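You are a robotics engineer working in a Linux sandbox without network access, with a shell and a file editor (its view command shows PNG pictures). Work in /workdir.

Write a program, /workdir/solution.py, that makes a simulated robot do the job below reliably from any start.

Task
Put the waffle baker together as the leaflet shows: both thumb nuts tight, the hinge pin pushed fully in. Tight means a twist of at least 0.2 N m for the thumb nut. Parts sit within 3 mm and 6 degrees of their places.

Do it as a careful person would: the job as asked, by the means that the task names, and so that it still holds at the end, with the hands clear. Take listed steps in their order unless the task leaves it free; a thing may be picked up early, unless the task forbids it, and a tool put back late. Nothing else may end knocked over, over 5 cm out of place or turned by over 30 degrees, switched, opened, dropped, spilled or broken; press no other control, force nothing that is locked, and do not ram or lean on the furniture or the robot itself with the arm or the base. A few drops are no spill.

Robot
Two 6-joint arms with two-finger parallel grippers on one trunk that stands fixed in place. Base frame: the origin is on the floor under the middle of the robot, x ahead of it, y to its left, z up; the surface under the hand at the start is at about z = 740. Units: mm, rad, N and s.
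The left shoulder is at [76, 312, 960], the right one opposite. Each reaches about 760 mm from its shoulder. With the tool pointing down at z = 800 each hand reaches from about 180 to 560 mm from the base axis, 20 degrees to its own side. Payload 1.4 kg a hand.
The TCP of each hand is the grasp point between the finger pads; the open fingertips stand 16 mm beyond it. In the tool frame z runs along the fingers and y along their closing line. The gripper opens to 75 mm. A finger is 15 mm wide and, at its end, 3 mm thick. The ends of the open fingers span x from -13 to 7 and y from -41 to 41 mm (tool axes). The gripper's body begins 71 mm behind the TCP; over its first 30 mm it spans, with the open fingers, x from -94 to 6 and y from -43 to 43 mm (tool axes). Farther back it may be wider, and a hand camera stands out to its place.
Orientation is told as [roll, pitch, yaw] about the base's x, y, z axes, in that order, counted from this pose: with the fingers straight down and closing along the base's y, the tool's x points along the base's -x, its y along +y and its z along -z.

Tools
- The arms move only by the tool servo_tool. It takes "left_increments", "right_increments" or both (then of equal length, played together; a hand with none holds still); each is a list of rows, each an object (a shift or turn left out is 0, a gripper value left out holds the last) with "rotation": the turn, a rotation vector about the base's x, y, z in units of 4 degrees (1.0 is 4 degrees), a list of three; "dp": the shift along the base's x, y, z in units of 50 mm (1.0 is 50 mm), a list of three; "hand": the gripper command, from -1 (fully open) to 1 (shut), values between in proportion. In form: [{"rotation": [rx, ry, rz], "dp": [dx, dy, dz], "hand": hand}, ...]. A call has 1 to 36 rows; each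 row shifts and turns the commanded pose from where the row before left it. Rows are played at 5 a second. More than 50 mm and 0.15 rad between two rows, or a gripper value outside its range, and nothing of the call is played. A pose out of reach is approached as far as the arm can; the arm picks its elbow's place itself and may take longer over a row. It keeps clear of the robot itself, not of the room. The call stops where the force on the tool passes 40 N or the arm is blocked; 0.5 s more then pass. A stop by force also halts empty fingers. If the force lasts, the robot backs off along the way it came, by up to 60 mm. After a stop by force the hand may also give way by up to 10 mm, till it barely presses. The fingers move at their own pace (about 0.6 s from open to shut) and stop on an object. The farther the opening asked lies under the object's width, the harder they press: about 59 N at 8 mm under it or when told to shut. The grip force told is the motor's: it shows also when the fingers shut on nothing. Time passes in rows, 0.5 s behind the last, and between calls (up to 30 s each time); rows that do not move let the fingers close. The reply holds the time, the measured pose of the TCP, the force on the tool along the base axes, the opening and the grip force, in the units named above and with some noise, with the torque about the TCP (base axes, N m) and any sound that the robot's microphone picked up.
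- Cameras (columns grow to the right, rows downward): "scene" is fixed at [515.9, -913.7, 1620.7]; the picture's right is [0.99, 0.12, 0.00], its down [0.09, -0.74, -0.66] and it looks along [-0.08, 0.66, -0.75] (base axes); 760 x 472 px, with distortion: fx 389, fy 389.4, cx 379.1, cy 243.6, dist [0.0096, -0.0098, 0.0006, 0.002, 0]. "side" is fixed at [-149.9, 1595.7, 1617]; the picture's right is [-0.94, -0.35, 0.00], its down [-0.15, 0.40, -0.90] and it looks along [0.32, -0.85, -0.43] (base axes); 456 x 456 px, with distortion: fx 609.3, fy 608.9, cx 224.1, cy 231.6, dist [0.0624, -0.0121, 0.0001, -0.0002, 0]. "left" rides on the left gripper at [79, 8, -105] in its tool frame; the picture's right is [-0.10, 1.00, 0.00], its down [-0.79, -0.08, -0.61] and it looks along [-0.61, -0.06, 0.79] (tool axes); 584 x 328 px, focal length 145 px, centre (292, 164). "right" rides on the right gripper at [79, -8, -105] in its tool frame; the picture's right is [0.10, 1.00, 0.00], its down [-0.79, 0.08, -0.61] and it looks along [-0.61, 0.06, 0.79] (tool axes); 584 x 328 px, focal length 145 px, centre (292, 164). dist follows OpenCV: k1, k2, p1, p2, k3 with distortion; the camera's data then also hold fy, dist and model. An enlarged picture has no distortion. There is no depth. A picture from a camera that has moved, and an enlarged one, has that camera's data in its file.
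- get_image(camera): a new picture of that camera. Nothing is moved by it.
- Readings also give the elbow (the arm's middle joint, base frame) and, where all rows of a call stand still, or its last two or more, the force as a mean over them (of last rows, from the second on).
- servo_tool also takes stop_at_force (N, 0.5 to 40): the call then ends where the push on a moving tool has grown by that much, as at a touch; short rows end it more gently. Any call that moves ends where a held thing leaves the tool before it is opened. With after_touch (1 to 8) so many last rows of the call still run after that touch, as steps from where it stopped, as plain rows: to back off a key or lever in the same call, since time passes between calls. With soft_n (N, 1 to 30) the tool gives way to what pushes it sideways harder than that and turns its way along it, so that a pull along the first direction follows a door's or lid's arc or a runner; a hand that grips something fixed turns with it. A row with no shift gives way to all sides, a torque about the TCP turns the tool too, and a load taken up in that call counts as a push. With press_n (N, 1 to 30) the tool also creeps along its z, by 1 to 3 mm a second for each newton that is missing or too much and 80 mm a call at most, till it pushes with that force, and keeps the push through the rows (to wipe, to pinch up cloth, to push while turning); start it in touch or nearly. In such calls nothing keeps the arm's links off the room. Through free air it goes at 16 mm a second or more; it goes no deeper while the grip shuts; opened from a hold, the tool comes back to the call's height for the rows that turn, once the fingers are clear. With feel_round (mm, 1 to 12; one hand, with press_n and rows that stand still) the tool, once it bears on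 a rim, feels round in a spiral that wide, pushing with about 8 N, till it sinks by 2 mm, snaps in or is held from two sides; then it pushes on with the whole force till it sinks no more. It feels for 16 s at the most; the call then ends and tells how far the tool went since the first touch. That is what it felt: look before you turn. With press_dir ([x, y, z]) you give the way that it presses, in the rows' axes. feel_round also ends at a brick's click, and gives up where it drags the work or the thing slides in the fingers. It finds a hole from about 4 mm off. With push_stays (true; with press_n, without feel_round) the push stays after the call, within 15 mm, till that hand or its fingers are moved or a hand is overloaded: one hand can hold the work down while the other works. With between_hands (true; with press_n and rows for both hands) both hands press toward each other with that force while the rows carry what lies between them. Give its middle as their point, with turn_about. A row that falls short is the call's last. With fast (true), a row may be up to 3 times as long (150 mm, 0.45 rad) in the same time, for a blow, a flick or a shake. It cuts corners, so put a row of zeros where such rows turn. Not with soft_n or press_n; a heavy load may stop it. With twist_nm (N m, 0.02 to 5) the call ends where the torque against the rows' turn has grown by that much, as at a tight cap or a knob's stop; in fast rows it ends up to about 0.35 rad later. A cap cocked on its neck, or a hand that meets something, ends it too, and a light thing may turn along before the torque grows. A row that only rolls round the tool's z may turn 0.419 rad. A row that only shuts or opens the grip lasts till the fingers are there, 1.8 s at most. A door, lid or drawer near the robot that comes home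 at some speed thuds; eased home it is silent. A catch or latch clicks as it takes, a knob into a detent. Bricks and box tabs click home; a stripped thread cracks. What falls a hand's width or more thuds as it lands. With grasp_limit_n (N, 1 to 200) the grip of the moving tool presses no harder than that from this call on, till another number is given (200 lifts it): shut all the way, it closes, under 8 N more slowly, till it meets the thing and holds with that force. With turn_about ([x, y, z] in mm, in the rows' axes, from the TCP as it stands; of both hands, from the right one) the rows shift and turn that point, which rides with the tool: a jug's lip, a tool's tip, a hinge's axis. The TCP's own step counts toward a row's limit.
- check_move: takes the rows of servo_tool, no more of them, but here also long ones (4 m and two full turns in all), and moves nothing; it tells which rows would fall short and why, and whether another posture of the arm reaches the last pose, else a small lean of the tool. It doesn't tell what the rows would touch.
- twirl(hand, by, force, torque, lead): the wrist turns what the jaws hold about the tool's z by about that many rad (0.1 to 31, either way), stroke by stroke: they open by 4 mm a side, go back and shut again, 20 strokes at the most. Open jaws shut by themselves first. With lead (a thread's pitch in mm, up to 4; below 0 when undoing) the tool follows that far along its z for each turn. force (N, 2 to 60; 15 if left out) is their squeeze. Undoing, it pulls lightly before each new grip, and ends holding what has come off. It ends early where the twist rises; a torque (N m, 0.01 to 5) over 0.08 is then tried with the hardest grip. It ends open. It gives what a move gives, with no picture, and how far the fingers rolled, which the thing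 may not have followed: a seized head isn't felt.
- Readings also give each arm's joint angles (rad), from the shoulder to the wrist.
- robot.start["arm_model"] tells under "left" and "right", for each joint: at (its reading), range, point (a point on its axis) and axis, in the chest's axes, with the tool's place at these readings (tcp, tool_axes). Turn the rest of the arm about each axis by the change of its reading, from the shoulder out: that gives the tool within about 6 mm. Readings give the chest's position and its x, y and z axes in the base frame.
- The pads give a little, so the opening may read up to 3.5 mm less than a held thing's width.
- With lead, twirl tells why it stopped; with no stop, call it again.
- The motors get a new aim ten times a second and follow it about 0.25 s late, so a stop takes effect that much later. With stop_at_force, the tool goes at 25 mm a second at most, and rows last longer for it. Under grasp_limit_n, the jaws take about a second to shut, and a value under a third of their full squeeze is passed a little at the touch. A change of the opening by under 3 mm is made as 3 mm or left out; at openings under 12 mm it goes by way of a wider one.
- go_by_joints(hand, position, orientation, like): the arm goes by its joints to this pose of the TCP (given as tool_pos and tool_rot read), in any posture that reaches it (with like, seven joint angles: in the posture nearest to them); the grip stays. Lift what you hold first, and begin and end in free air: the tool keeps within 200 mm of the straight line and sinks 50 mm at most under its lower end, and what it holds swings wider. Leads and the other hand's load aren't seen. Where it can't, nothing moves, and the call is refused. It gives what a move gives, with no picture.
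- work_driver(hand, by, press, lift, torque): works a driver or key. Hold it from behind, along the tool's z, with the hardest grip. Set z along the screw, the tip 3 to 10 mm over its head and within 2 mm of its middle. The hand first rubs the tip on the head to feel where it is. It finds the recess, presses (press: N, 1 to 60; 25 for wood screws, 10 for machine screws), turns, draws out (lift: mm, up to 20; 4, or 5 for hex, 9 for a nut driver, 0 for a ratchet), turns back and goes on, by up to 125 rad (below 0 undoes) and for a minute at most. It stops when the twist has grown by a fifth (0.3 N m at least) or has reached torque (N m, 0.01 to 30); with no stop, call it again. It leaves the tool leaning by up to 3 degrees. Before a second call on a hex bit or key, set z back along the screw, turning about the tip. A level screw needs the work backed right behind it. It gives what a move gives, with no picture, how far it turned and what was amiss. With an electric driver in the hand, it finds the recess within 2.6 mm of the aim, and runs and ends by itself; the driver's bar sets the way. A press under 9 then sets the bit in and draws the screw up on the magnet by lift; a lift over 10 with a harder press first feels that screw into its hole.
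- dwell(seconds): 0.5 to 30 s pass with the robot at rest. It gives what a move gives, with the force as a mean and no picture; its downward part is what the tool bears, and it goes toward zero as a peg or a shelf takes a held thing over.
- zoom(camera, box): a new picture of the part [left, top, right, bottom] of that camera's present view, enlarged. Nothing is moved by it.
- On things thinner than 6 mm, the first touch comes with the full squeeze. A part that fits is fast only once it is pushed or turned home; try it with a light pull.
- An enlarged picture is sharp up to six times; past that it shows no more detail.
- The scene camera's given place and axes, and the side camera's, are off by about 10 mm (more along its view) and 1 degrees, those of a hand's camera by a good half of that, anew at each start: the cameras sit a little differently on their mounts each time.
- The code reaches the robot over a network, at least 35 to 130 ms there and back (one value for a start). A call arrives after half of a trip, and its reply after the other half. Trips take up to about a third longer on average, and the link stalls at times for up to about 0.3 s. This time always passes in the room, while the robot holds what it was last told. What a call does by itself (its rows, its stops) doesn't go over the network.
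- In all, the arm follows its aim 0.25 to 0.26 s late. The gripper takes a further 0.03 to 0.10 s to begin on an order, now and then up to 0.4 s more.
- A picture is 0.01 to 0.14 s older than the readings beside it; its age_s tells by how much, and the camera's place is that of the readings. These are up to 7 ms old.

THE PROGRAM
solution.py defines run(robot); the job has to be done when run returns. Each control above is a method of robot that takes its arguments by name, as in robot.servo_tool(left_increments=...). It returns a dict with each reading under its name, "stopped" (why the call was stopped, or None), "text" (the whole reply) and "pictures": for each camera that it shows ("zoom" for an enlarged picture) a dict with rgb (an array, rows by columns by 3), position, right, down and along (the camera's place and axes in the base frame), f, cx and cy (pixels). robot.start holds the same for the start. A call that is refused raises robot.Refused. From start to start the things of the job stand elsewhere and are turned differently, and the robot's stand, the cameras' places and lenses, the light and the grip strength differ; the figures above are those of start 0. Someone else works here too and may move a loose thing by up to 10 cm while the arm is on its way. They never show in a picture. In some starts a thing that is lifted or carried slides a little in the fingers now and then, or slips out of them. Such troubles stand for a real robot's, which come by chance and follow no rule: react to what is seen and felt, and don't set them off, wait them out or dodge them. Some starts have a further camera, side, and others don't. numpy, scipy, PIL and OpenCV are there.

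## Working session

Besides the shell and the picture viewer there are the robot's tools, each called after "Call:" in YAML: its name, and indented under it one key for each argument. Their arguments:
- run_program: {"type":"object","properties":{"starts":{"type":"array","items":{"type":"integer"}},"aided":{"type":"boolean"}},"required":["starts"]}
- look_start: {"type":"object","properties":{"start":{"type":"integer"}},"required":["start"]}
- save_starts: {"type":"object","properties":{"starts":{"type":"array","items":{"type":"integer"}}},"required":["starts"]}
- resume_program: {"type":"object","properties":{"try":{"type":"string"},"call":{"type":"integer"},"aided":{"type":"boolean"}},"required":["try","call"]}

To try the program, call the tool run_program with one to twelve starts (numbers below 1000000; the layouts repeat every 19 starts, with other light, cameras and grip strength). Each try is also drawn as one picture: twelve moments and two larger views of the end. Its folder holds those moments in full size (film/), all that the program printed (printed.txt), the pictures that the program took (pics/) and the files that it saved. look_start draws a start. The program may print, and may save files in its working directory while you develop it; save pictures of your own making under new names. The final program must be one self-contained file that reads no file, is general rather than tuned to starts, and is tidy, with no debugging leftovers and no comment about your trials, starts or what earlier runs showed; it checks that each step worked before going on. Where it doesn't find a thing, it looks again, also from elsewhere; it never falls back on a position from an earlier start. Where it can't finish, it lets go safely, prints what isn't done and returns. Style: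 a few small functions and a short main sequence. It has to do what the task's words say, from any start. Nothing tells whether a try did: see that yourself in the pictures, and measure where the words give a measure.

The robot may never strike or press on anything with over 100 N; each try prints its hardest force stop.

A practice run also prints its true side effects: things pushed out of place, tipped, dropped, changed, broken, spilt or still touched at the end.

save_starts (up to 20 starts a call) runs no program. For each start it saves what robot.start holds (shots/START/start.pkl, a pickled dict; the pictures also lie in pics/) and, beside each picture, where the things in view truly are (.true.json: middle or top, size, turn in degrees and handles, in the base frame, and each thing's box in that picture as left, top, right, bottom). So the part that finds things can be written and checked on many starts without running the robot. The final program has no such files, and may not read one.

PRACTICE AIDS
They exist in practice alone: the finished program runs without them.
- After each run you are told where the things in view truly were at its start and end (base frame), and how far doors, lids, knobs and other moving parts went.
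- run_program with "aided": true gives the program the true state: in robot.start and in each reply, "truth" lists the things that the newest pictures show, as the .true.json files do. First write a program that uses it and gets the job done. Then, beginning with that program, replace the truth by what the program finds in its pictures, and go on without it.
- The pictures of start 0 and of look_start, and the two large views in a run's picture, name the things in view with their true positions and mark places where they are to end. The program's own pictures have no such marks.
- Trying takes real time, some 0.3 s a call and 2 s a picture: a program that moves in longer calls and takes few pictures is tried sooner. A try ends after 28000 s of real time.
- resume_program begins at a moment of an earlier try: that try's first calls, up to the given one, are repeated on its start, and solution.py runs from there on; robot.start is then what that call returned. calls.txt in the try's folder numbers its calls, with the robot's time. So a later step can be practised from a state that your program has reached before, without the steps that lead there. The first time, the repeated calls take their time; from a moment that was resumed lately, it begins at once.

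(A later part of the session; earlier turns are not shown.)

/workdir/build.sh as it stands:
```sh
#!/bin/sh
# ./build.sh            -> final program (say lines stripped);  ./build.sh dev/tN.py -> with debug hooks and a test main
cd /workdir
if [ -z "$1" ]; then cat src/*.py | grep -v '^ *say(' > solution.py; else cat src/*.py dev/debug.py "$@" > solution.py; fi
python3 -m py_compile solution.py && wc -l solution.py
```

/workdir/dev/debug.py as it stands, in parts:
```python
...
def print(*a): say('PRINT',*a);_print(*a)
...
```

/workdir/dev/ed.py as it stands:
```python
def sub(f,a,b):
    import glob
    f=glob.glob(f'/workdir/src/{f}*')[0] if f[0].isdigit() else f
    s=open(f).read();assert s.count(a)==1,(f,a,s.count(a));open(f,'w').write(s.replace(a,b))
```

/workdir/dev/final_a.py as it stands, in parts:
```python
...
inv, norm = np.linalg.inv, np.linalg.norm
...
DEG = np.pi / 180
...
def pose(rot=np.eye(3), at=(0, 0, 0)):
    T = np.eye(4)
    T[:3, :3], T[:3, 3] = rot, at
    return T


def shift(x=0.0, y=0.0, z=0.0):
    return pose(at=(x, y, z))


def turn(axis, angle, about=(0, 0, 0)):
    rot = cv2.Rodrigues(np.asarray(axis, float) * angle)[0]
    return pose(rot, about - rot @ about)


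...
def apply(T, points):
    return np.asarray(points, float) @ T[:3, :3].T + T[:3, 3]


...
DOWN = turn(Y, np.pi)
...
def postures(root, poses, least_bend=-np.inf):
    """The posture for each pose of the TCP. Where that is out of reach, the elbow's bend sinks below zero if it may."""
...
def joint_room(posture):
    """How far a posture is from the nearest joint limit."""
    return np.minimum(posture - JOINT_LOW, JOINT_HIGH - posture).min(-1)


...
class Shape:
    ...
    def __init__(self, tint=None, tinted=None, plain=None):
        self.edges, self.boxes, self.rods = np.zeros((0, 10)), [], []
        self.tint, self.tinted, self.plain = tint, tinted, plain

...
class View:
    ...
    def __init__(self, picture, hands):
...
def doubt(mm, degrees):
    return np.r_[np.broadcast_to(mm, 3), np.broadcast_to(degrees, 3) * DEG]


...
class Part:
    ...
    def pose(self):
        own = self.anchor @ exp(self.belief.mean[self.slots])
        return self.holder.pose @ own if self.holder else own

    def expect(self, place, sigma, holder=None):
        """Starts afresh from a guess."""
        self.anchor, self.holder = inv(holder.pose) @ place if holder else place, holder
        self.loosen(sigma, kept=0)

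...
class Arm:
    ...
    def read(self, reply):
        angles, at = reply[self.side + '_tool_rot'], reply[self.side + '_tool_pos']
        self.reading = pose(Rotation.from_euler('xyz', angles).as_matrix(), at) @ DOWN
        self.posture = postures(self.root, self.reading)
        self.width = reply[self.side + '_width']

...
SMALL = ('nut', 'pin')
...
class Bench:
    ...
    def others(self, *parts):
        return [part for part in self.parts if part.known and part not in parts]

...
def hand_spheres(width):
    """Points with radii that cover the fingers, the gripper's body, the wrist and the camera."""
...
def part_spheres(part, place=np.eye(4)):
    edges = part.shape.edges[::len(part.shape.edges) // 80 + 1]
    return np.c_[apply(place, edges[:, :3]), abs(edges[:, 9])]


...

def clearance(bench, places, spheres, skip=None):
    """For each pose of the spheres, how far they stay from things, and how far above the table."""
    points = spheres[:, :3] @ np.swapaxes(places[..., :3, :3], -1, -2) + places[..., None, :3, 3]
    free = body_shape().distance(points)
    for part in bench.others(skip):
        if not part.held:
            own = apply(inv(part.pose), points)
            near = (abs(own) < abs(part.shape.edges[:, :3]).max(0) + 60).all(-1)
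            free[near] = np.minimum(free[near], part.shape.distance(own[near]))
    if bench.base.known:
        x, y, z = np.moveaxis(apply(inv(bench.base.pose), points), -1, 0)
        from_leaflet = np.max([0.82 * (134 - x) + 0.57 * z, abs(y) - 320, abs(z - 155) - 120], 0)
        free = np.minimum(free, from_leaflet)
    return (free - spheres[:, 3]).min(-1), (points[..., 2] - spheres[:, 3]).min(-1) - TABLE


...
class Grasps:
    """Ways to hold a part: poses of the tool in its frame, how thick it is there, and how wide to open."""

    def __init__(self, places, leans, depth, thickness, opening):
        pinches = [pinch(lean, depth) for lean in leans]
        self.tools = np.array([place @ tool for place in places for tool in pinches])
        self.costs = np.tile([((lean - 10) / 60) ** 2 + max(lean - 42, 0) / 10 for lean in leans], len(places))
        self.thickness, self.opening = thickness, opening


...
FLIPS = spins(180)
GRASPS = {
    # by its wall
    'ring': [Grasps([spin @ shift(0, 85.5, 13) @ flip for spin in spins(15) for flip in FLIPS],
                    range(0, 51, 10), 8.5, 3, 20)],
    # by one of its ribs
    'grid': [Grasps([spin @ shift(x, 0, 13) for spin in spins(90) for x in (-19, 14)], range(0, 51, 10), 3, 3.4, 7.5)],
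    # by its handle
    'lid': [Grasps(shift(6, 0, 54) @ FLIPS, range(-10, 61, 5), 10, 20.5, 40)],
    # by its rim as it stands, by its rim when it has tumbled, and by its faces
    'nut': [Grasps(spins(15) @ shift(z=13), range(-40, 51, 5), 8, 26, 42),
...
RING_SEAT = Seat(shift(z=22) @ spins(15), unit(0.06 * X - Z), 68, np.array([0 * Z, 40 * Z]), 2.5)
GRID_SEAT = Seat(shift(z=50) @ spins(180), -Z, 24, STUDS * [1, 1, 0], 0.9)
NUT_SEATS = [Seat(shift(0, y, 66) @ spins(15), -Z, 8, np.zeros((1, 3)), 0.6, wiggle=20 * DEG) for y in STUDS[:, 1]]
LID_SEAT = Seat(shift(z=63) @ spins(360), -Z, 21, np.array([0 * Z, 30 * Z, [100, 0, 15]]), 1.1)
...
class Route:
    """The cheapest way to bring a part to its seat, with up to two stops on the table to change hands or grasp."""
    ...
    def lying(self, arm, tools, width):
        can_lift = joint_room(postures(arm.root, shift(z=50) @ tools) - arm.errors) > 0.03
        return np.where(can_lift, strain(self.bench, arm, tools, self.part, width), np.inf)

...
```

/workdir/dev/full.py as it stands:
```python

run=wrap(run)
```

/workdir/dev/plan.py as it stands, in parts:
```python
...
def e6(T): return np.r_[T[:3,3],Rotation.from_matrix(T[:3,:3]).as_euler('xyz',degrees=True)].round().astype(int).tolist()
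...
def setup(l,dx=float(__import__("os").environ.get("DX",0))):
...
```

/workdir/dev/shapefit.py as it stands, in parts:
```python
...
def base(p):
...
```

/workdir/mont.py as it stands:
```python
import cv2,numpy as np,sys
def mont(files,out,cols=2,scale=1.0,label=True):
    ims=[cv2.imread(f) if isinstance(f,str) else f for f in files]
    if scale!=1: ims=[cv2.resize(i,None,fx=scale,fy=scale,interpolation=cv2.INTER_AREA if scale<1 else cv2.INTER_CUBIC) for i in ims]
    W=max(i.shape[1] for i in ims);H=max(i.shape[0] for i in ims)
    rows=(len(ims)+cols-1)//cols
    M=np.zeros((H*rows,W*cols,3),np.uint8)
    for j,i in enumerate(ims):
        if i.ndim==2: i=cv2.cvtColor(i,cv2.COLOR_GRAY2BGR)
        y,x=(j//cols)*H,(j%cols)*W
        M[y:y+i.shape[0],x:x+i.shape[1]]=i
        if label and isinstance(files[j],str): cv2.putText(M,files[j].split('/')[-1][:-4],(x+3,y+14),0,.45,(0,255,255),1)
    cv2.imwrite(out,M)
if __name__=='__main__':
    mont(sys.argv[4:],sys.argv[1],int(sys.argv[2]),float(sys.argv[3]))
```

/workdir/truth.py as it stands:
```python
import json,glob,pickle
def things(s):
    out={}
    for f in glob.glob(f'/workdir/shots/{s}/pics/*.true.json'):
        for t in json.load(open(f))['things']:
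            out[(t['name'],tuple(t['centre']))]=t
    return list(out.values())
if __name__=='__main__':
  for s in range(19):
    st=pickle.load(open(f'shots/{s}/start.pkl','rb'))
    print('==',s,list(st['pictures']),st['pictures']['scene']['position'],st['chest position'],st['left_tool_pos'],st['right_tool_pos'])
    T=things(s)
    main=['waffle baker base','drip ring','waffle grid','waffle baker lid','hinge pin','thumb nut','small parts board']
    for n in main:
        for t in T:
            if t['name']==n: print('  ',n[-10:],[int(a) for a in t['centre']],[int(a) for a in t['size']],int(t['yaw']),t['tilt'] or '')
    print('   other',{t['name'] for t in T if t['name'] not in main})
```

Call:
run_program:
  starts: [78,82,85,86,87,88,91,4183,20425,100,113,111]

```text
start 78: the program ran to its end; ended at 917 s after 553 calls; force stops 0; side effects: none; picture: runs/035_start78/film.png
truly, at the start (base frame, mm): waffle baker base middle [501.0, 76.0, 784.0], turned -89.0 degrees; drip ring middle [471.0, 313.0, 750.0], turned -89.0 degrees; waffle grid middle [666.0, -379.0, 749.0], turned 93.0 degrees; waffle baker lid middle [547.0, -153.0, 770.0], turned -93.0 degrees; hinge pin middle [430.0, 504.0, 755.0], turned -82.0 degrees; thumb nut middle [199.0, 314.0, 749.0], turned -15.0 degrees; thumb nut middle [593.0, 228.0, 749.0], turned -3.0 degrees; small parts board middle [449.0, 503.0, 748.0], turned -98.0 degrees
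truly, at the end (base frame, mm): waffle baker base middle [501.0, 76.0, 784.0], turned -89.0 degrees; drip ring middle [517.0, 76.0, 772.0], turned -149.0 degrees; waffle grid middle [517.0, 76.0, 799.0], turned 91.0 degrees; waffle baker lid middle [533.0, 76.0, 833.0], turned -88.0 degrees; hinge pin middle [614.0, 68.0, 817.0], turned -89.0 degrees; thumb nut middle [514.0, 176.0, 809.0], turned -121.0 degrees; thumb nut middle [519.0, -24.0, 809.0], turned -15.0 degrees; small parts board middle [449.0, 503.0, 748.0], turned -98.0 degrees; letter l tile middle [438.0, -650.0, 775.0], turned -89.0 degrees; letter f tile middle [508.0, -648.0, 775.0], turned -89.0 degrees; letter l tile middle [439.0, -706.0, 775.0], turned -89.0 degrees; letter h tile middle [509.0, -704.0, 775.0], turned -89.0 degrees; letter a tile middle [578.0, -647.0, 775.0], turned -89.0 degrees; letter m tile middle [440.0, -762.0, 775.0], turned -89.0 degrees; tile holder middle [509.0, -704.0, 749.0], turned -89.0 degrees; letter e tile middle [579.0, -703.0, 775.0], turned -89.0 degrees
The waffle baker is together.

start 82: the program ran to its end; ended at 948 s after 511 calls; force stops 0; side effects: none; picture: runs/035_start82/film.png
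truly, at the start (base frame, mm): waffle baker base middle [521.0, -85.0, 784.0], turned -94.0 degrees; drip ring middle [487.0, 142.0, 750.0], turned -93.0 degrees; waffle grid middle [421.0, -554.0, 749.0], turned 160.0 degrees; waffle baker lid middle [437.0, -314.0, 770.0], turned 89.0 degrees; hinge pin middle [407.0, 357.0, 747.0], turned -102.0 degrees; thumb nut middle [283.0, 258.0, 749.0], turned 17.0 degrees; thumb nut middle [580.0, 275.0, 749.0], turned -72.0 degrees; small parts board middle [473.0, 337.0, 748.0], turned -93.0 degrees; letter l tile middle [380.0, -815.0, 775.0], turned -93.0 degrees
truly, at the end (base frame, mm): waffle baker base middle [521.0, -85.0, 784.0], turned -94.0 degrees; drip ring middle [537.0, -86.0, 772.0], turned -160.0 degrees; waffle grid middle [537.0, -86.0, 799.0], turned -94.0 degrees; waffle baker lid middle [552.0, -88.0, 833.0], turned -94.0 degrees; hinge pin middle [632.0, -103.0, 817.0], turned -95.0 degrees; thumb nut middle [529.0, -186.0, 809.0], turned -17.0 degrees; thumb nut middle [543.0, 14.0, 809.0], turned -138.0 degrees; small parts board middle [473.0, 337.0, 748.0], turned -93.0 degrees; letter l tile middle [380.0, -815.0, 775.0], turned -93.0 degrees
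Mishap: the nut has slipped.
Mishap: the pin is not where it was.
The waffle baker is together.

start 85: the program ran to its end; ended at 886 s after 521 calls; force stops 0; side effects: none; picture: runs/035_start85/film.png
truly, at the start (base frame, mm): waffle baker base middle [507.0, -142.0, 784.0], turned -105.0 degrees; drip ring middle [511.0, 97.0, 750.0], turned -96.0 degrees; waffle grid middle [504.0, -612.0, 749.0], turned 171.0 degrees; waffle baker lid middle [418.0, -377.0, 770.0], turned -92.0 degrees; hinge pin middle [517.0, 337.0, 747.0], turned -34.0 degrees; thumb nut middle [649.0, 172.0, 749.0], turned -88.0 degrees; thumb nut middle [274.0, 53.0, 749.0], turned -130.0 degrees; small parts board middle [433.0, 320.0, 748.0], turned -91.0 degrees
truly, at the end (base frame, mm): waffle baker base middle [507.0, -142.0, 784.0], turned -105.0 degrees; drip ring middle [521.0, -146.0, 772.0], turned -157.0 degrees; waffle grid middle [522.0, -146.0, 799.0], turned -105.0 degrees; waffle baker lid middle [538.0, -150.0, 833.0], turned -105.0 degrees; hinge pin middle [613.0, -180.0, 817.0], turned -106.0 degrees; thumb nut middle [547.0, -49.0, 809.0], turned -119.0 degrees; thumb nut middle [497.0, -243.0, 809.0], turned -177.0 degrees; small parts board middle [432.0, 320.0, 748.0], turned -91.0 degrees
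The waffle baker is together.

start 86: the program ran to its end; ended at 810 s after 462 calls; force stops 0; side effects: none; picture: runs/035_start86/film.png
truly, at the start (base frame, mm): waffle baker base middle [490.0, -80.0, 784.0], turned -94.0 degrees; drip ring middle [492.0, 148.0, 750.0], turned -96.0 degrees; waffle grid middle [384.0, -556.0, 749.0], turned -29.0 degrees; waffle baker lid middle [461.0, -330.0, 770.0], turned -79.0 degrees; hinge pin middle [401.0, 420.0, 753.0], turned 11.0 degrees; thumb nut middle [289.0, 97.0, 749.0], turned 177.0 degrees; thumb nut middle [644.0, 124.0, 749.0], turned -162.0 degrees; small parts board middle [432.0, 360.0, 748.0], turned -106.0 degrees
truly, at the end (base frame, mm): waffle baker base middle [490.0, -80.0, 784.0], turned -94.0 degrees; drip ring middle [506.0, -82.0, 772.0], turned -72.0 degrees; waffle grid middle [505.0, -81.0, 799.0], turned 86.0 degrees; waffle baker lid middle [522.0, -82.0, 833.0], turned -94.0 degrees; hinge pin middle [602.0, -98.0, 817.0], turned -94.0 degrees; thumb nut middle [498.0, -181.0, 809.0], turned 123.0 degrees; thumb nut middle [513.0, 19.0, 809.0], turned 138.0 degrees; small parts board middle [432.0, 360.0, 748.0], turned -106.0 degrees; letter l tile middle [347.0, -787.0, 775.0], turned -95.0 degrees; letter f tile middle [417.0, -793.0, 775.0], turned -95.0 degrees
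The waffle baker is together.

start 87: the program ran to its end; ended at 867 s after 494 calls; force stops 0; side effects: none; picture: runs/035_start87/film.png
truly, at the start (base frame, mm): waffle baker base middle [503.0, 35.0, 784.0], turned -89.0 degrees; drip ring middle [421.0, 274.0, 750.0], turned -78.0 degrees; waffle grid middle [452.0, -447.0, 749.0], turned 72.0 degrees; waffle baker lid middle [486.0, -211.0, 770.0], turned -88.0 degrees; hinge pin middle [265.0, 541.0, 747.0], turned -42.0 degrees; thumb nut middle [363.0, 554.0, 757.0], turned -105.0 degrees; thumb nut middle [624.0, 502.0, 749.0], turned -80.0 degrees; small parts board middle [358.0, 488.0, 748.0], turned -84.0 degrees; letter l tile middle [443.0, -675.0, 775.0], turned -89.0 degrees; letter f tile middle [513.0, -674.0, 775.0], turned -89.0 degrees; letter l tile middle [443.0, -731.0, 775.0], turned -89.0 degrees; letter h tile middle [513.0, -730.0, 775.0], turned -89.0 degrees; letter a tile middle [583.0, -673.0, 775.0], turned -89.0 degrees; tile holder middle [513.0, -730.0, 749.0], turned -89.0 degrees; letter m tile middle [444.0, -787.0, 775.0], turned -89.0 degrees
truly, at the end (base frame, mm): waffle baker base middle [503.0, 35.0, 784.0], turned -89.0 degrees; drip ring middle [519.0, 35.0, 772.0], turned 160.0 degrees; waffle grid middle [519.0, 35.0, 799.0], turned 91.0 degrees; waffle baker lid middle [535.0, 36.0, 833.0], turned -89.0 degrees; hinge pin middle [616.0, 27.0, 817.0], turned -90.0 degrees; thumb nut middle [517.0, 135.0, 809.0], turned 180.0 degrees; thumb nut middle [521.0, -65.0, 809.0], turned -169.0 degrees; small parts board middle [358.0, 488.0, 748.0], turned -84.0 degrees; letter l tile middle [443.0, -675.0, 775.0], turned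 -89.0 degrees; letter f tile middle [513.0, -674.0, 775.0], turned -89.0 degrees; letter l tile middle [443.0, -731.0, 775.0], turned -89.0 degrees; letter h tile middle [513.0, -730.0, 775.0], turned -89.0 degrees; letter a tile middle [583.0, -673.0, 775.0], turned -89.0 degrees; letter m tile middle [444.0, -787.0, 775.0], turned -89.0 degrees
The waffle baker is together.

start 88: the program ran to its end; ended at 1267 s after 671 calls; force stops 0; side effects: none; picture: runs/035_start88/film.png
truly, at the start (base frame, mm): waffle baker base middle [517.0, 33.0, 784.0], turned -95.0 degrees; drip ring middle [555.0, 295.0, 750.0], turned -91.0 degrees; waffle grid middle [551.0, -504.0, 749.0], turned 137.0 degrees; waffle baker lid middle [570.0, -242.0, 770.0], turned -72.0 degrees; hinge pin middle [587.0, 604.0, 748.0], turned -82.0 degrees; thumb nut middle [338.0, 482.0, 749.0], turned -119.0 degrees; thumb nut middle [317.0, 212.0, 749.0], turned -132.0 degrees; small parts board middle [547.0, 515.0, 748.0], turned -96.0 degrees
truly, at the end (base frame, mm): waffle baker base middle [517.0, 33.0, 784.0], turned -95.0 degrees; drip ring middle [534.0, 32.0, 772.0], turned -97.0 degrees; waffle grid middle [534.0, 33.0, 799.0], turned -95.0 degrees; waffle baker lid middle [550.0, 31.0, 833.0], turned -95.0 degrees; hinge pin middle [629.0, 13.0, 817.0], turned -96.0 degrees; thumb nut middle [542.0, 131.0, 809.0], turned -164.0 degrees; thumb nut middle [525.0, -68.0, 809.0], turned -156.0 degrees; small parts board middle [547.0, 515.0, 748.0], turned -96.0 degrees; letter l tile middle [462.0, -692.0, 775.0], turned -89.0 degrees; letter f tile middle [532.0, -691.0, 775.0], turned -89.0 degrees; letter l tile middle [463.0, -748.0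, 775.0], turned -89.0 degrees; letter h tile middle [533.0, -747.0, 775.0], turned -89.0 degrees
The waffle baker is together.

start 91: the program ran to its end; ended at 881 s after 482 calls; force stops 0; side effects: none; picture: runs/035_start91/film.png
truly, at the start (base frame, mm): waffle baker base middle [590.0, -26.0, 784.0], turned -87.0 degrees; drip ring middle [534.0, 213.0, 750.0], turned -92.0 degrees; waffle grid middle [427.0, -489.0, 749.0], turned -126.0 degrees; waffle baker lid middle [562.0, -266.0, 770.0], turned -93.0 degrees; hinge pin middle [539.0, 346.0, 747.0], turned -137.0 degrees; thumb nut middle [651.0, 504.0, 749.0], turned -135.0 degrees; thumb nut middle [410.0, 33.0, 749.0], turned 138.0 degrees; small parts board middle [451.0, 403.0, 748.0], turned -91.0 degrees
truly, at the end (base frame, mm): waffle baker base middle [590.0, -26.0, 784.0], turned -87.0 degrees; drip ring middle [606.0, -25.0, 772.0], turned -148.0 degrees; waffle grid middle [606.0, -25.0, 799.0], turned -86.0 degrees; waffle baker lid middle [622.0, -24.0, 833.0], turned -86.0 degrees; hinge pin middle [704.0, -29.0, 817.0], turned -86.0 degrees; thumb nut middle [600.0, 75.0, 809.0], turned 149.0 degrees; thumb nut middle [612.0, -125.0, 809.0], turned 106.0 degrees; small parts board middle [451.0, 403.0, 748.0], turned -91.0 degrees; letter l tile middle [458.0, -747.0, 775.0], turned -92.0 degrees
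The waffle baker is together.

start 4183: the program ran to its end; ended at 876 s after 535 calls; force stops 0; side effects: none; picture: runs/035_start4183/film.png
truly, at the start (base frame, mm): waffle baker base middle [536.0, 68.0, 784.0], turned -80.0 degrees; drip ring middle [385.0, 305.0, 750.0], turned -84.0 degrees; waffle grid middle [495.0, -383.0, 749.0], turned -177.0 degrees; waffle baker lid middle [453.0, -169.0, 770.0], turned -88.0 degrees; hinge pin middle [502.0, 498.0, 747.0], turned 22.0 degrees; thumb nut middle [527.0, 239.0, 749.0], turned 180.0 degrees; thumb nut middle [654.0, 265.0, 749.0], turned 78.0 degrees; small parts board middle [423.0, 516.0, 748.0], turned -107.0 degrees
truly, at the end (base frame, mm): waffle baker base middle [536.0, 68.0, 784.0], turned -80.0 degrees; drip ring middle [551.0, 70.0, 772.0], turned -13.0 degrees; waffle grid middle [553.0, 70.0, 799.0], turned -80.0 degrees; waffle baker lid middle [569.0, 74.0, 833.0], turned -80.0 degrees; hinge pin middle [650.0, 78.0, 817.0], turned -80.0 degrees; thumb nut middle [569.0, -28.0, 809.0], turned 122.0 degrees; thumb nut middle [535.0, 169.0, 809.0], turned 47.0 degrees; small parts board middle [422.0, 516.0, 748.0], turned -107.0 degrees; letter l tile middle [455.0, -672.0, 775.0], turned -87.0 degrees; letter f tile middle [525.0, -668.0, 775.0], turned -87.0 degrees; letter l tile middle [458.0, -728.0, 775.0], turned -87.0 degrees; letter h tile middle [528.0, -724.0, 775.0], turned -87.0 degrees; letter a tile middle [595.0, -664.0, 775.0], turned -87.0 degrees; letter m tile middle [461.0, -784.0, 775.0], turned -87.0 degrees
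The waffle baker is together.

start 20425: the program ran to its end; ended at 926 s after 459 calls; force stops 0; side effects: none; picture: runs/035_start20425/film.png
truly, at the start (base frame, mm): waffle baker base middle [512.0, -29.0, 784.0], turned -96.0 degrees; drip ring middle [553.0, 239.0, 750.0], turned 163.0 degrees; waffle grid middle [514.0, -516.0, 749.0], turned 127.0 degrees; waffle baker lid middle [503.0, -263.0, 770.0], turned -5.0 degrees; hinge pin middle [375.0, 512.0, 747.0], turned -7.0 degrees; thumb nut middle [311.0, 72.0, 749.0], turned 34.0 degrees; thumb nut middle [339.0, 303.0, 757.0], turned 85.0 degrees; small parts board middle [364.0, 351.0, 748.0], turned -88.0 degrees
truly, at the end (base frame, mm): waffle baker base middle [512.0, -29.0, 784.0], turned -96.0 degrees; drip ring middle [529.0, -31.0, 772.0], turned 127.0 degrees; waffle grid middle [528.0, -32.0, 799.0], turned 84.0 degrees; waffle baker lid middle [578.0, -316.0, 770.0], turned -5.0 degrees; hinge pin middle [375.0, 512.0, 747.0], turned -7.0 degrees; thumb nut middle [518.0, -130.0, 809.0], turned -13.0 degrees; thumb nut middle [537.0, 69.0, 809.0], turned 84.0 degrees; small parts board middle [364.0, 351.0, 748.0], turned -88.0 degrees; letter l tile middle [341.0, -743.0, 775.0], turned -96.0 degrees; letter f tile middle [410.0, -750.0, 775.0], turned -96.0 degrees; letter l tile middle [335.0, -798.0, 775.0], turned -96.0 degrees; letter a tile middle [480.0, -757.0, 775.0], turned -96.0 degrees; letter h tile middle [404.0, -805.0, 775.0], turned -96.0 degrees
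Mishap: the lid is not where it was.
Mishap: the lid is out of reach.
Mishap: the lid is out of reach.
Mishap: the lid is out of reach.
Mishap: the lid is out of reach.
Mishap: the lid is out of reach.
Mishap: the lid is out of reach.
Mishap: the lid is out of reach.
Mishap: the lid is out of reach.
Mishap: the lid is out of reach.
Mishap: the lid is out of reach.
Mishap: the lid is out of reach.
Mishap: the lid is out of reach.
Mishap: the lid is out of reach.
Giving up, as the lid could not be fitted. Not done: lid, hinge pin.

start 100: the program ran to its end; ended at 876 s after 493 calls; force stops 0; side effects: none; picture: runs/035_start100/film.png
truly, at the start (base frame, mm): waffle baker base middle [507.0, -148.0, 784.0], turned -97.0 degrees; drip ring middle [532.0, 79.0, 750.0], turned -99.0 degrees; waffle grid middle [363.0, -572.0, 749.0], turned -169.0 degrees; waffle baker lid middle [478.0, -359.0, 770.0], turned -97.0 degrees; hinge pin middle [601.0, 252.0, 747.0], turned -92.0 degrees; thumb nut middle [320.0, 114.0, 749.0], turned 23.0 degrees; thumb nut middle [347.0, 181.0, 749.0], turned 8.0 degrees; small parts board middle [504.0, 290.0, 748.0], turned -96.0 degrees; letter l tile middle [356.0, -855.0, 775.0], turned -96.0 degrees
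truly, at the end (base frame, mm): waffle baker base middle [507.0, -148.0, 784.0], turned -97.0 degrees; drip ring middle [522.0, -150.0, 772.0], turned -105.0 degrees; waffle grid middle [524.0, -150.0, 799.0], turned -97.0 degrees; waffle baker lid middle [538.0, -152.0, 833.0], turned -97.0 degrees; hinge pin middle [618.0, -171.0, 817.0], turned -97.0 degrees; thumb nut middle [511.0, -249.0, 809.0], turned -35.0 degrees; thumb nut middle [535.0, -50.0, 809.0], turned -70.0 degrees; small parts board middle [504.0, 290.0, 748.0], turned -96.0 degrees
Mishap: the ring is not where it was.
The waffle baker is together.

start 113: the program ran to its end; ended at 898 s after 561 calls; force stops 0; side effects: none; picture: runs/035_start113/film.png
truly, at the start (base frame, mm): waffle baker base middle [508.0, -19.0, 784.0], turned -86.0 degrees; drip ring middle [434.0, 203.0, 750.0], turned -85.0 degrees; waffle grid middle [532.0, -507.0, 749.0], turned -56.0 degrees; waffle baker lid middle [442.0, -260.0, 770.0], turned -79.0 degrees; hinge pin middle [290.0, 219.0, 747.0], turned 70.0 degrees; thumb nut middle [286.0, 121.0, 749.0], turned 35.0 degrees; thumb nut middle [560.0, 363.0, 749.0], turned -104.0 degrees; small parts board middle [393.0, 394.0, 748.0], turned -85.0 degrees; letter l tile middle [462.0, -759.0, 775.0], turned -85.0 degrees; letter f tile middle [532.0, -754.0, 775.0], turned -85.0 degrees; letter l tile middle [467.0, -815.0, 775.0], turned -85.0 degrees
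truly, at the end (base frame, mm): waffle baker base middle [508.0, -19.0, 784.0], turned -86.0 degrees; drip ring middle [525.0, -17.0, 772.0], turned -49.0 degrees; waffle grid middle [524.0, -18.0, 799.0], turned -86.0 degrees; waffle baker lid middle [540.0, -17.0, 833.0], turned -86.0 degrees; hinge pin middle [622.0, -21.0, 817.0], turned -86.0 degrees; thumb nut middle [531.0, -118.0, 809.0], turned -4.0 degrees; thumb nut middle [516.0, 82.0, 809.0], turned 168.0 degrees; small parts board middle [393.0, 394.0, 748.0], turned -85.0 degrees; letter l tile middle [462.0, -759.0, 775.0], turned -85.0 degrees
Mishap: the grid is not where it was.
Mishap: the right hand was stopped on its way.
The waffle baker is together.

start 111: the program ran to its end; ended at 1001 s after 594 calls; force stops 0; side effects: none; picture: runs/035_start111/film.png
truly, at the start (base frame, mm): waffle baker base middle [567.0, 96.0, 784.0], turned -90.0 degrees; drip ring middle [504.0, 326.0, 750.0], turned -88.0 degrees; waffle grid middle [575.0, -422.0, 749.0], turned -63.0 degrees; waffle baker lid middle [525.0, -146.0, 770.0], turned -83.0 degrees; hinge pin middle [331.0, 579.0, 747.0], turned 70.0 degrees; thumb nut middle [664.0, 328.0, 749.0], turned 88.0 degrees; thumb nut middle [389.0, 464.0, 757.0], turned -94.0 degrees; small parts board middle [383.0, 523.0, 748.0], turned -114.0 degrees; letter l tile middle [512.0, -638.0, 775.0], turned -88.0 degrees; letter l tile middle [514.0, -694.0, 775.0], turned -88.0 degrees; letter f tile middle [582.0, -636.0, 775.0], turned -88.0 degrees
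truly, at the end (base frame, mm): waffle baker base middle [567.0, 96.0, 784.0], turned -90.0 degrees; drip ring middle [584.0, 95.0, 772.0], turned -119.0 degrees; waffle grid middle [583.0, 96.0, 799.0], turned 90.0 degrees; waffle baker lid middle [600.0, 96.0, 833.0], turned -90.0 degrees; hinge pin middle [681.0, 86.0, 817.0], turned -90.0 degrees; thumb nut middle [583.0, -4.0, 809.0], turned 16.0 degrees; thumb nut middle [583.0, 196.0, 809.0], turned -153.0 degrees; small parts board middle [383.0, 523.0, 748.0], turned -114.0 degrees; letter l tile middle [512.0, -638.0, 775.0], turned -88.0 degrees; letter l tile middle [514.0, -694.0, 775.0], turned -88.0 degrees; letter f tile middle [582.0, -636.0, 775.0], turned -88.0 degrees; letter h tile middle [584.0, -692.0, 775.0], turned -88.0 degrees; letter m tile middle [516.0, -750.0, 775.0], turned -88.0 degrees
Mishap: the nut is not where it was.
The waffle baker is together.
```

```bash
cd /workdir; python3 truth.py 2>/dev/null | head -24 | cut -c1-220; cat dev/plan.py; cat dev/repro.py; cat dev/load.py; ls runs/035_start20425 | head
```

```text
== 0 ['scene', 'right', 'left', 'side'] [ 515.9 -913.7 1620.7] [-0.1, 0.0, 960.1] [243.1, 481.3, 990.9] [275.7, -439.3, 1013.4]
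   baker base [512, -29, 784] [236, 268, 89] -96 
   drip ring [553, 239, 750] [174, 174, 20] 163 
   affle grid [515, -516, 749] [226, 140, 18] 127 
    baker lid [503, -263, 770] [150, 182, 61] -5 
   hinge pin [375, 512, 747] [78, 17, 17] -6 5
   thumb nut [311, 72, 749] [26, 26, 19] 34 
   thumb nut [339, 303, 757] [26, 26, 19] 85 
   arts board [364, 351, 748] [150, 100, 16] -88 
   other {'letter f tile', 'letter a tile', 'letter l tile'}
== 1 ['scene', 'right', 'left', 'side'] [  87.6 -221.2 1893.1] [0.2, 0.1, 959.9] [195.0, 522.6, 967.9] [303.2, -386.6, 961.6]
   baker base [562, 92, 784] [236, 268, 89] -84 
   drip ring [468, 320, 750] [174, 174, 20] -81 
   affle grid [576, -355, 749] [226, 140, 18] 23 
    baker lid [521, -133, 770] [150, 182, 61] 91 
   hinge pin [534, 486, 747] [78, 17, 17] 115 5
   thumb nut [451, 492, 757] [26, 26, 19] -172 
   thumb nut [299, 570, 749] [26, 26, 19] 100 
   arts board [401, 502, 748] [150, 100, 16] -86 
   other {'letter f tile', 'letter h tile', 'letter l tile'}
== 2 ['scene', 'right', 'left', 'side'] [1247.   894.  1685.6] [-0.1, 0.0, 960.0] [323.2, 227.7, 967.7] [270.9, -39.6, 967.9]
   baker base [501, 76, 784] [236, 268, 89] -89 
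   drip ring [471, 313, 750] [174, 174, 20] -89 
   affle grid [666, -379, 749] [226, 140, 18] 93 
# offline route planning on the true layouts
exec(open('/workdir/dev/load.py').read())
np.set_printoptions(precision=0)
def e6(T): return np.r_[T[:3,3],Rotation.from_matrix(T[:3,:3]).as_euler('xyz',degrees=True)].round().astype(int).tolist()
NAMES={'waffle baker base':'base','drip ring':'ring','waffle grid':'grid','waffle baker lid':'lid','hinge pin':'pin','thumb nut':'nut','small parts board':'board'}
MID=dict(base=(-16,0,44.5),ring=(0,0,10),grid=(0,0,9),lid=(16,0,30.5),pin=(28,0,0),nut=(0,0,9.5),board=(0,0,8))
YAW=dict(base=90,grid=90,lid=90,pin=180)
def setup(l,dx=float(__import__("os").environ.get("DX",0))):
    class R: start=pickle.load(open(f'/workdir/shots/{l}/start.pkl','rb'))
    b=Bench(R)
    for t in things(l):
        n=NAMES.get(t['name'])
        if n:
            p=[p for p in b.parts if p.name==n and not p.known][0]
            p.expect(shift(dx)@shift(*t["centre"])@turn(Z,(t['yaw']+YAW.get(n,0))*DEG)@turn(Y,5*DEG*(n=='pin'))@shift(*-np.array(MID[n])),doubt(1,1))
    return b
def lean(T): return int(round(np.arccos(-T[2,2])/DEG*np.sign(T[2,0]*-1 or 1)))
if __name__=='__main__':
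  for l in map(int,sys.argv[1:]) if sys.argv[1:] else range(19):
    b=setup(l);out=[];t0=time.time();nuts=sorted(b.nuts,key=lambda n:-n.pose[1,3])
    for p,seat in zip([b.ring,b.grid,*nuts,b.lid,b.pin],[RING_SEAT,GRID_SEAT,*NUT_SEATS,LID_SEAT,PIN_SEAT]):
        s=p.name+':'
        for k in range(4):
            try: r=Route(b,p,seat)
            except Trouble as e: s+='FAIL';p.expect(b.base.pose@seat.goals[0],doubt(1,1),b.base);break
            a=r.arm;a.posture=postures(a.root,p.pose@r.grasp);c=r.lying(a,(p.pose@r.grasp)[None],r.grasps.opening)[0]
            goal,stop=r.next_place();s+=f"{a.side[0].upper()}{lean(r.grasp)}{'s' if r.grasps.thickness==7 else ''}({c:.1f})"
            if goal is None: p.expect(stop,doubt(1,1));s+=f'>{e6(stop)[0]},{e6(stop)[1]}>'
            else:
                s+=f'({r.seating(a,r.grasp[None],r.grasps.thickness).min():.1f})';p.expect(b.base.pose@goal,doubt(1,1),b.base);break
        if p.name=='nut': a,T=widest_stroke(b,p,seat);s+=f'[{a.side[0]}{lean(T[0])} {7*len(T)-7}]'
        out.append(s)
    print(l,' '.join(out),f'{time.time()-t0:.0f}s',flush=True)
__name__='x'
exec(open('/workdir/dev/plan.py').read())
def state(run,call):
    l=int(run.split('start')[1])%19;b=setup(l);S=pickle.load(open(f'/workdir/runs/{run}/states.pkl','rb'));st=S[max(k for k in S if k<=call)]
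    b.belief.mean[:]=st['mean'];b.belief.cov[:]=st['cov']
    for p,(a,h) in zip(b.parts,st['parts']): p.anchor=a;p.holder=h and getattr(b,h)
    for a,v in zip(b.arms,st['arms']): a.aim,a.mount=v;a.posture=postures(a.root,a.aim);a.reading=a.aim
    return b
import glob,sys,pickle,time
sys.path.insert(0,'/workdir');sys.path.insert(0,'/workdir/dev')
for _f in sorted(glob.glob('/workdir/src/*.py')): exec(compile(open(_f).read(),_f,'exec'))
from mont import mont
from truth import things
np.set_printoptions(precision=2,suppress=True,linewidth=170)
def camT(pic):
    U,_,Vt=np.linalg.svd(np.c_[pic['right'],pic['down'],pic['along']]);return pose(U@Vt,pic['position'])
def draw(view,shape,place,others=(),img=None,col=(0,255,0)):
    P,n=view.edges(shape,place,others)
    im=np.ascontiguousarray(view.rgb[:,:,::-1]) if img is None else img
    for p in view.pixels(apply(place,P)): cv2.circle(im,tuple(np.round(p*16).astype(int)),14,col,-1,cv2.LINE_AA,4)
    return im
def shapefit(build,par,views,places,args=None,fixed=(),spreads=None,guesses=None,reaches=(5,4,3,3,2.5,2,2,2),lam=.3,per=1):
    """joint fit of shape parameters and poses; `per` consecutive views share a pose"""
    par=dict(par);keys=[k for k in par if k not in fixed];places=[places[i//per*per] for i in range(len(places))];K=len(keys)
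    for R in reaches:
        H=np.eye(K)*lam;b=np.zeros(K);back=[];res=[]
        for i0 in range(0,len(views),per):
            T=places[i0];S=inv(spreads[i0]) if spreads else np.diag([.01]*3+[30]*3);t=log(inv(guesses[i0])@T) if guesses else np.zeros(6)
            A=S.copy();B=0;g=-S@t
            for i in range(i0,i0+per):
                v=views[i];a=(args[i],) if args else ()
                sh=build(par,*a);eye=inv(T)[:3,3];Pall=sh.outline(eye)[0];P,n=v.edges(sh,T)
                idx=[np.flatnonzero((Pall==p).all(1))[0] for p in P]
                d,ok=v.offsets(v.pixels(apply(T,P)),n,R);J=v.leverage(T,P,n)
                Jp=np.array([((build({**par,k:par[k]+.01},*a).outline(eye)[0][idx]-P)*J[:,:3]).sum(1)/.01 for k in keys]).T
                w=ok/(1+(d/(R*.6))**2)**2;res+=list(d[ok])
                A+=J.T@(J*w[:,None]);B=B+J.T@(Jp*w[:,None]);g=g+J.T@(w*d);H+=Jp.T@(Jp*w[:,None]);b+=Jp.T@(w*d)
            A=inv(A);H-=B.T@A@B;b-=B.T@A@g;back+=[(A,B,g)]*per
        x=np.linalg.solve(H,b)
        for k,e in zip(keys,x): par[k]+=e
        places=[T@exp(A@(g-B@x)) for T,(A,B,g) in zip(places,back)]
    print({k:round(float(v),2) for k,v in par.items()},'res',np.median(np.abs(res)).round(2),'sd',np.sqrt(np.diag(inv(H))))
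    return par,places
def observations(run,name=None):
    O=pickle.load(open(f'/workdir/runs/{run}/obs.pkl','rb'));Zs=sorted(glob.glob(f'/workdir/runs/{run}/pics/*_zoom.png'),key=lambda f:int(f.split('/')[-1].split('_')[0]))
    for o in O: o['file']=Zs[o['no']-1] if o['no']<=len(Zs) else None;o['run']=run
    return [o for o in O if name in(None,o['name']) and o['file']]
def view_of(o): return View(dict(o['args'][0],rgb=cv2.imread(o['file'])[:,:,::-1]),o['args'][1])
calls.txt
film
film.png
pics
printed.txt
solution.py
```

View /workdir/runs/035_start20425/film.png

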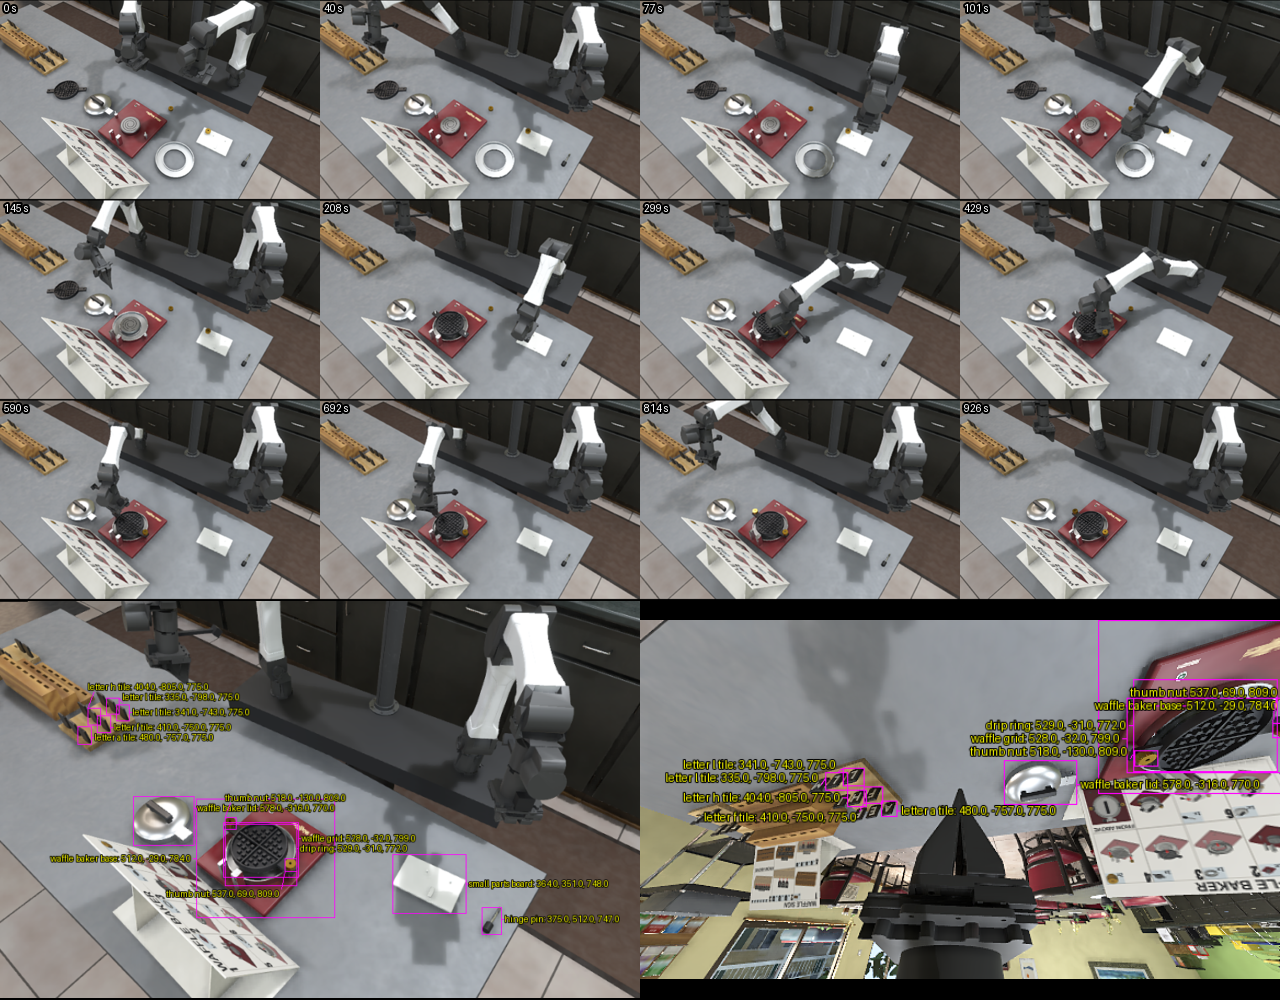

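```bash
cd /workdir && cat > dev/shifted.py <<'EOF'
__name__='x'
exec(open('/workdir/dev/plan.py').read())
from collections import Counter
tot,bad=Counter(),Counter()
for l in range(19):
    b=setup(l);out=[]
    for p in [b.ring,b.grid,*b.nuts,b.lid,b.pin]:
        home=p.pose;s=''
        for d,a in itertools.product((50,100),range(0,360,45)):
            T=shift(d*np.cos(a*DEG),d*np.sin(a*DEG))@home
            if clearance(b,T[None],part_spheres(p),p)[0][0]<-1 and p.name not in SMALL: continue
            p.expect(T,doubt(1,1));r=Route.__new__(Route);r.bench,r.part=b,p
            c=min(np.max([r.lying(arm,T@g.tools,w) for w in (g.opening,g.thickness)],0).min() for arm in b.arms for g in GRASPS[p.name])
            reach=min(np.max(joint_room(postures(arm.root,T@g.tools)))*-1 for arm in b.arms for g in GRASPS[p.name])
            if p.name in SMALL and clearance(b,T[None],part_spheres(p),p)[0][0]<3: continue
            tot[p.name]+=1
            if c==np.inf: bad[p.name]+=1;s+=f' {d}@{a}({min(norm((T[:3,3]-arm.root)[:2]) for arm in b.arms):.0f}{"r" if reach>-0.03 else ""})'
        p.expect(home,doubt(1,1))
        if s: out.append(p.name+s)
    print(l,'; '.join(out),flush=True)
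print(tot,bad)
EOF
time python3 dev/shifted.py
```

```text
0 
1 
2 grid 100@0(711r); nut 50@135(115) 50@180(90) 50@225(106) 100@135(109) 100@180(42) 100@225(89); nut 100@0(637)
3 nut 50@0(645) 50@45(629) 50@315(633) 100@0(695r) 100@45(666) 100@315(673)
4 
5 
6 
7 nut 100@0(693)
8 nut 100@0(734r) 100@45(726r) 100@90(671) 100@315(692r)
9 nut 100@0(701r) 100@315(689)
10 nut 50@0(658) 50@45(635) 50@315(654) 100@0(706) 100@45(663) 100@315(699)
11 nut 100@0(694r) 100@45(691r)
12 pin 100@0(689r) 100@45(694r)
13 nut 50@0(708) 50@45(710) 100@0(754r) 100@45(758r) 100@90(712) 100@315(702)
14 
15 nut 100@0(720) 100@45(716)
16 nut 100@0(705r) 100@315(676)
17 
18 
Counter({'nut': 504, 'grid': 284, 'lid': 224, 'pin': 182, 'ring': 174}) Counter({'nut': 38, 'pin': 2, 'grid': 1})
real	1m6.864s
user	1m5.873s
sys	0m1.103s
```

```bash
cd /workdir && cat > dev/x1.py <<'EOF'
__name__='x'
exec(open('/workdir/dev/plan.py').read())
np.set_printoptions(precision=2)
b=setup(0);p=b.lid
for q,seat in zip([b.ring,b.grid,*b.nuts],[RING_SEAT,GRID_SEAT,*NUT_SEATS]): q.expect(b.base.pose@seat.goals[0],doubt(1,1),b.base)
p.expect(shift(75,-53)@p.pose,doubt(1,1));print(e6(p.pose))
print(clearance(b,p.pose[None],part_spheres(p),p))
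g=GRASPS['lid'][0]
for arm in b.arms:
    T=p.pose@g.tools
    print(arm.side,joint_room(postures(arm.root,T)))
    print(joint_room(postures(arm.root,shift(z=50)@T)))
    print(clearance(b,T,hand_spheres(40),p)[0])
try: r=Route(b,p,LID_SEAT);print(r.arm.side,e6(r.grasp@DOWN))
except Trouble as e: print(e)
EOF
python3 dev/x1.py
```

```text
[577, -332, 740, 0, 0, 85]
(array([-28.26]), array([-71.3]))
left [-2.4  -2.56 -2.73 -2.9  -3.09 -3.27 -3.78 -4.84 -5.11 -5.31 -5.5  -5.68 -5.86 -6.03 -6.21 -4.77 -4.47 -3.41 -3.22 -3.04 -2.86 -2.68 -2.51 -2.34 -2.18 -2.03 -1.89 -1.75
 -1.62 -1.51]
[-2.47 -2.64 -2.81 -2.98 -3.17 -3.35 -4.57 -5.   -5.22 -5.41 -5.59 -5.77 -5.94 -6.11 -6.27 -4.89 -4.65 -3.89 -3.31 -3.12 -2.95 -2.77 -2.59 -2.42 -2.25 -2.09 -1.94 -1.8
 -1.66 -1.53]
[54.01 53.04 52.06 52.08 52.1  52.12 52.14 52.15 52.17 52.19 52.21 52.23 52.26 52.29 52.32 54.38 53.38 52.37 52.35 52.33 52.31 52.29 52.28 52.26 52.24 52.22 39.99 27.41
 16.09  7.26]
right [-0.05  0.02  0.07  0.1   0.12  0.12  0.12  0.1   0.07  0.02 -0.06 -0.3  -0.34 -0.38 -0.44  0.09  0.12  0.13  0.13  0.12  0.09  0.05 -0.01 -0.12 -0.31 -0.35 -0.39 -0.44
 -0.5  -0.56]
[-0.34 -0.32 -0.31 -0.3  -0.22 -0.2  -0.22 -0.3  -0.31 -0.33 -0.34 -0.37 -0.4  -0.43 -0.48 -0.21 -0.16 -0.14 -0.17 -0.24 -0.31 -0.32 -0.34 -0.36 -0.39 -0.42 -0.46 -0.5
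 -0.55 -0.6 ]
[54.01 53.04 52.06 52.08 52.1  52.12 52.14 52.15 52.17 52.19 52.21 52.23 52.26 52.29 52.32 54.38 53.38 52.37 52.35 52.33 52.31 52.29 52.28 52.26 52.24 52.22 39.99 27.41
 16.09  7.26]
the lid is out of reach
```

```bash
cd /workdir && python3 - <<'EOF'
exec(open('/workdir/dev/ed.py').read())
sub('80', """    def __init__(self, places, leans, depth, thickness, opening):""", """    def __init__(self, places, leans, depth, thickness, opening, cost=0):""")
sub('80', """        self.costs = np.tile([""", """        self.costs = cost + np.tile([""")
sub('80', """    # by its handle
    'lid': [Grasps(shift(6, 0, 54) @ FLIPS, range(-10, 61, 5), 10, 20.5, 40)],
""", """    # by its handle, squarely or, for more reach, a little from the side
    'lid': [Grasps(shift(6, 0, 54) @ FLIPS, range(-10, 61, 5), 10, 20.5, 40),
            Grasps([shift(6, 0, 54) @ turn(X, roll * DEG) @ flip for roll in (-12, 12) for flip in FLIPS],
                   range(0, 41, 10), 10, 22, 40, cost=1.5)],
""")
sub('70', """def clearance(bench, places, spheres, skip=None):""", '''def from_leaflet(bench, points):
    """The leaflet leans back behind the base. It is taken to reach far to each side, unless a part lies there."""
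    back = inv(bench.base.pose)
    loose = apply(back, [part.pose[:3, 3] for part in bench.others() if not part.holder])
    ends = np.r_[loose[loose[:, 0] > 125, 1], 355, -355]
    left, right = ends[ends > 0].min() - 35, ends[ends < 0].max() + 35
    x, y, z = np.moveaxis(apply(back, points), -1, 0)
    return np.max([0.82 * (134 - x) + 0.57 * z, y - left, right - y, abs(z - 155) - 120], 0)


def clearance(bench, places, spheres, skip=None):''')
sub('70', """        x, y, z = np.moveaxis(apply(inv(bench.base.pose), points), -1, 0)
        from_leaflet = np.max([0.82 * (134 - x) + 0.57 * z, abs(y) - 320, abs(z - 155) - 120], 0)
        free = np.minimum(free, from_leaflet)
""", """        free = np.minimum(free, from_leaflet(bench, points))
""")
EOF
sed -i 's/if clearance(b,T\[None\],part_spheres(p),p)\[0\]\[0\]<-1 and p.name not in SMALL: continue/free=min(q.shape.distance(apply(inv(q.pose)@T,part_spheres(p)[:,:3])).min() for q in b.others(p));x,y,_=apply(inv(b.base.pose),T[:3,3])\n            if free<3 or T[0,3]<190 or (abs(y)<230 and x>120): continue/; /p.name in SMALL and clearance/d' dev/shifted.py; python3 dev/shifted.py | grep -v '^[0-9]* $'
```

```text
2 grid 100@0(711r)
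7 nut 100@0(693)
8 nut 100@0(734r) 100@45(726r) 100@90(671) 100@315(692r)
9 nut 100@0(701r) 100@315(689)
11 nut 100@0(694r) 100@45(691r)
12 pin 100@0(689r) 100@45(694r)
13 nut 50@0(708) 50@45(710) 100@0(754r) 100@45(758r) 100@90(712) 100@315(702)
15 nut 100@0(720) 100@45(716)
16 nut 100@0(705r)
Counter({'nut': 480, 'grid': 283, 'lid': 210, 'pin': 183, 'ring': 143}) Counter({'nut': 18, 'pin': 2, 'grid': 1})
```

```bash
cd /workdir && python3 dev/x1.py | tail -1; python3 dev/plan.py 0 3 12 15 | cut -c1-220; ./build.sh dev/full.py
```

```text
right [1, 1, 61, -16, -39, 10]
0 ring:L20(0.0)(0.3) grid:R20(0.1)(0.2) nut:L20(0.3)(0.1)[l25 140] nut:R20(0.0)(0.1)[r5 133] lid:R30(0.1)(0.1) pin:L10(0.0)>320,30>R25(0.0)(0.4) 26s
3 ring:L20(0.0)(0.2) grid:R40(0.2)(0.1) nut:L30(0.1)(0.0)[l5 133] nut:L40(0.0)(0.1)[r45 119] lid:R45(0.1)(0.1) pin:L22(0.0)>320,80>R35(0.0)(0.6) 25s
12 ring:L20(0.0)(0.2) grid:R40(0.0)(0.1) nut:L20(0.0)(0.1)[l10 140] nut:R30(0.1)(0.0)[r15 140] lid:R40(0.0)(0.1) pin:L-28(5.2)>320,80>R30(0.0)(0.6) 28s
15 ring:L40(0.0)(0.3) grid:R40(0.1)(0.1) nut:L40(0.1)(0.1)[l50 119] nut:R30(0.0)(0.1)[r50 126] lid:R45(0.0)(0.1) pin:L20s(0.0)>370,130>R35(0.0)(0.6) 23s
1548 solution.py
```

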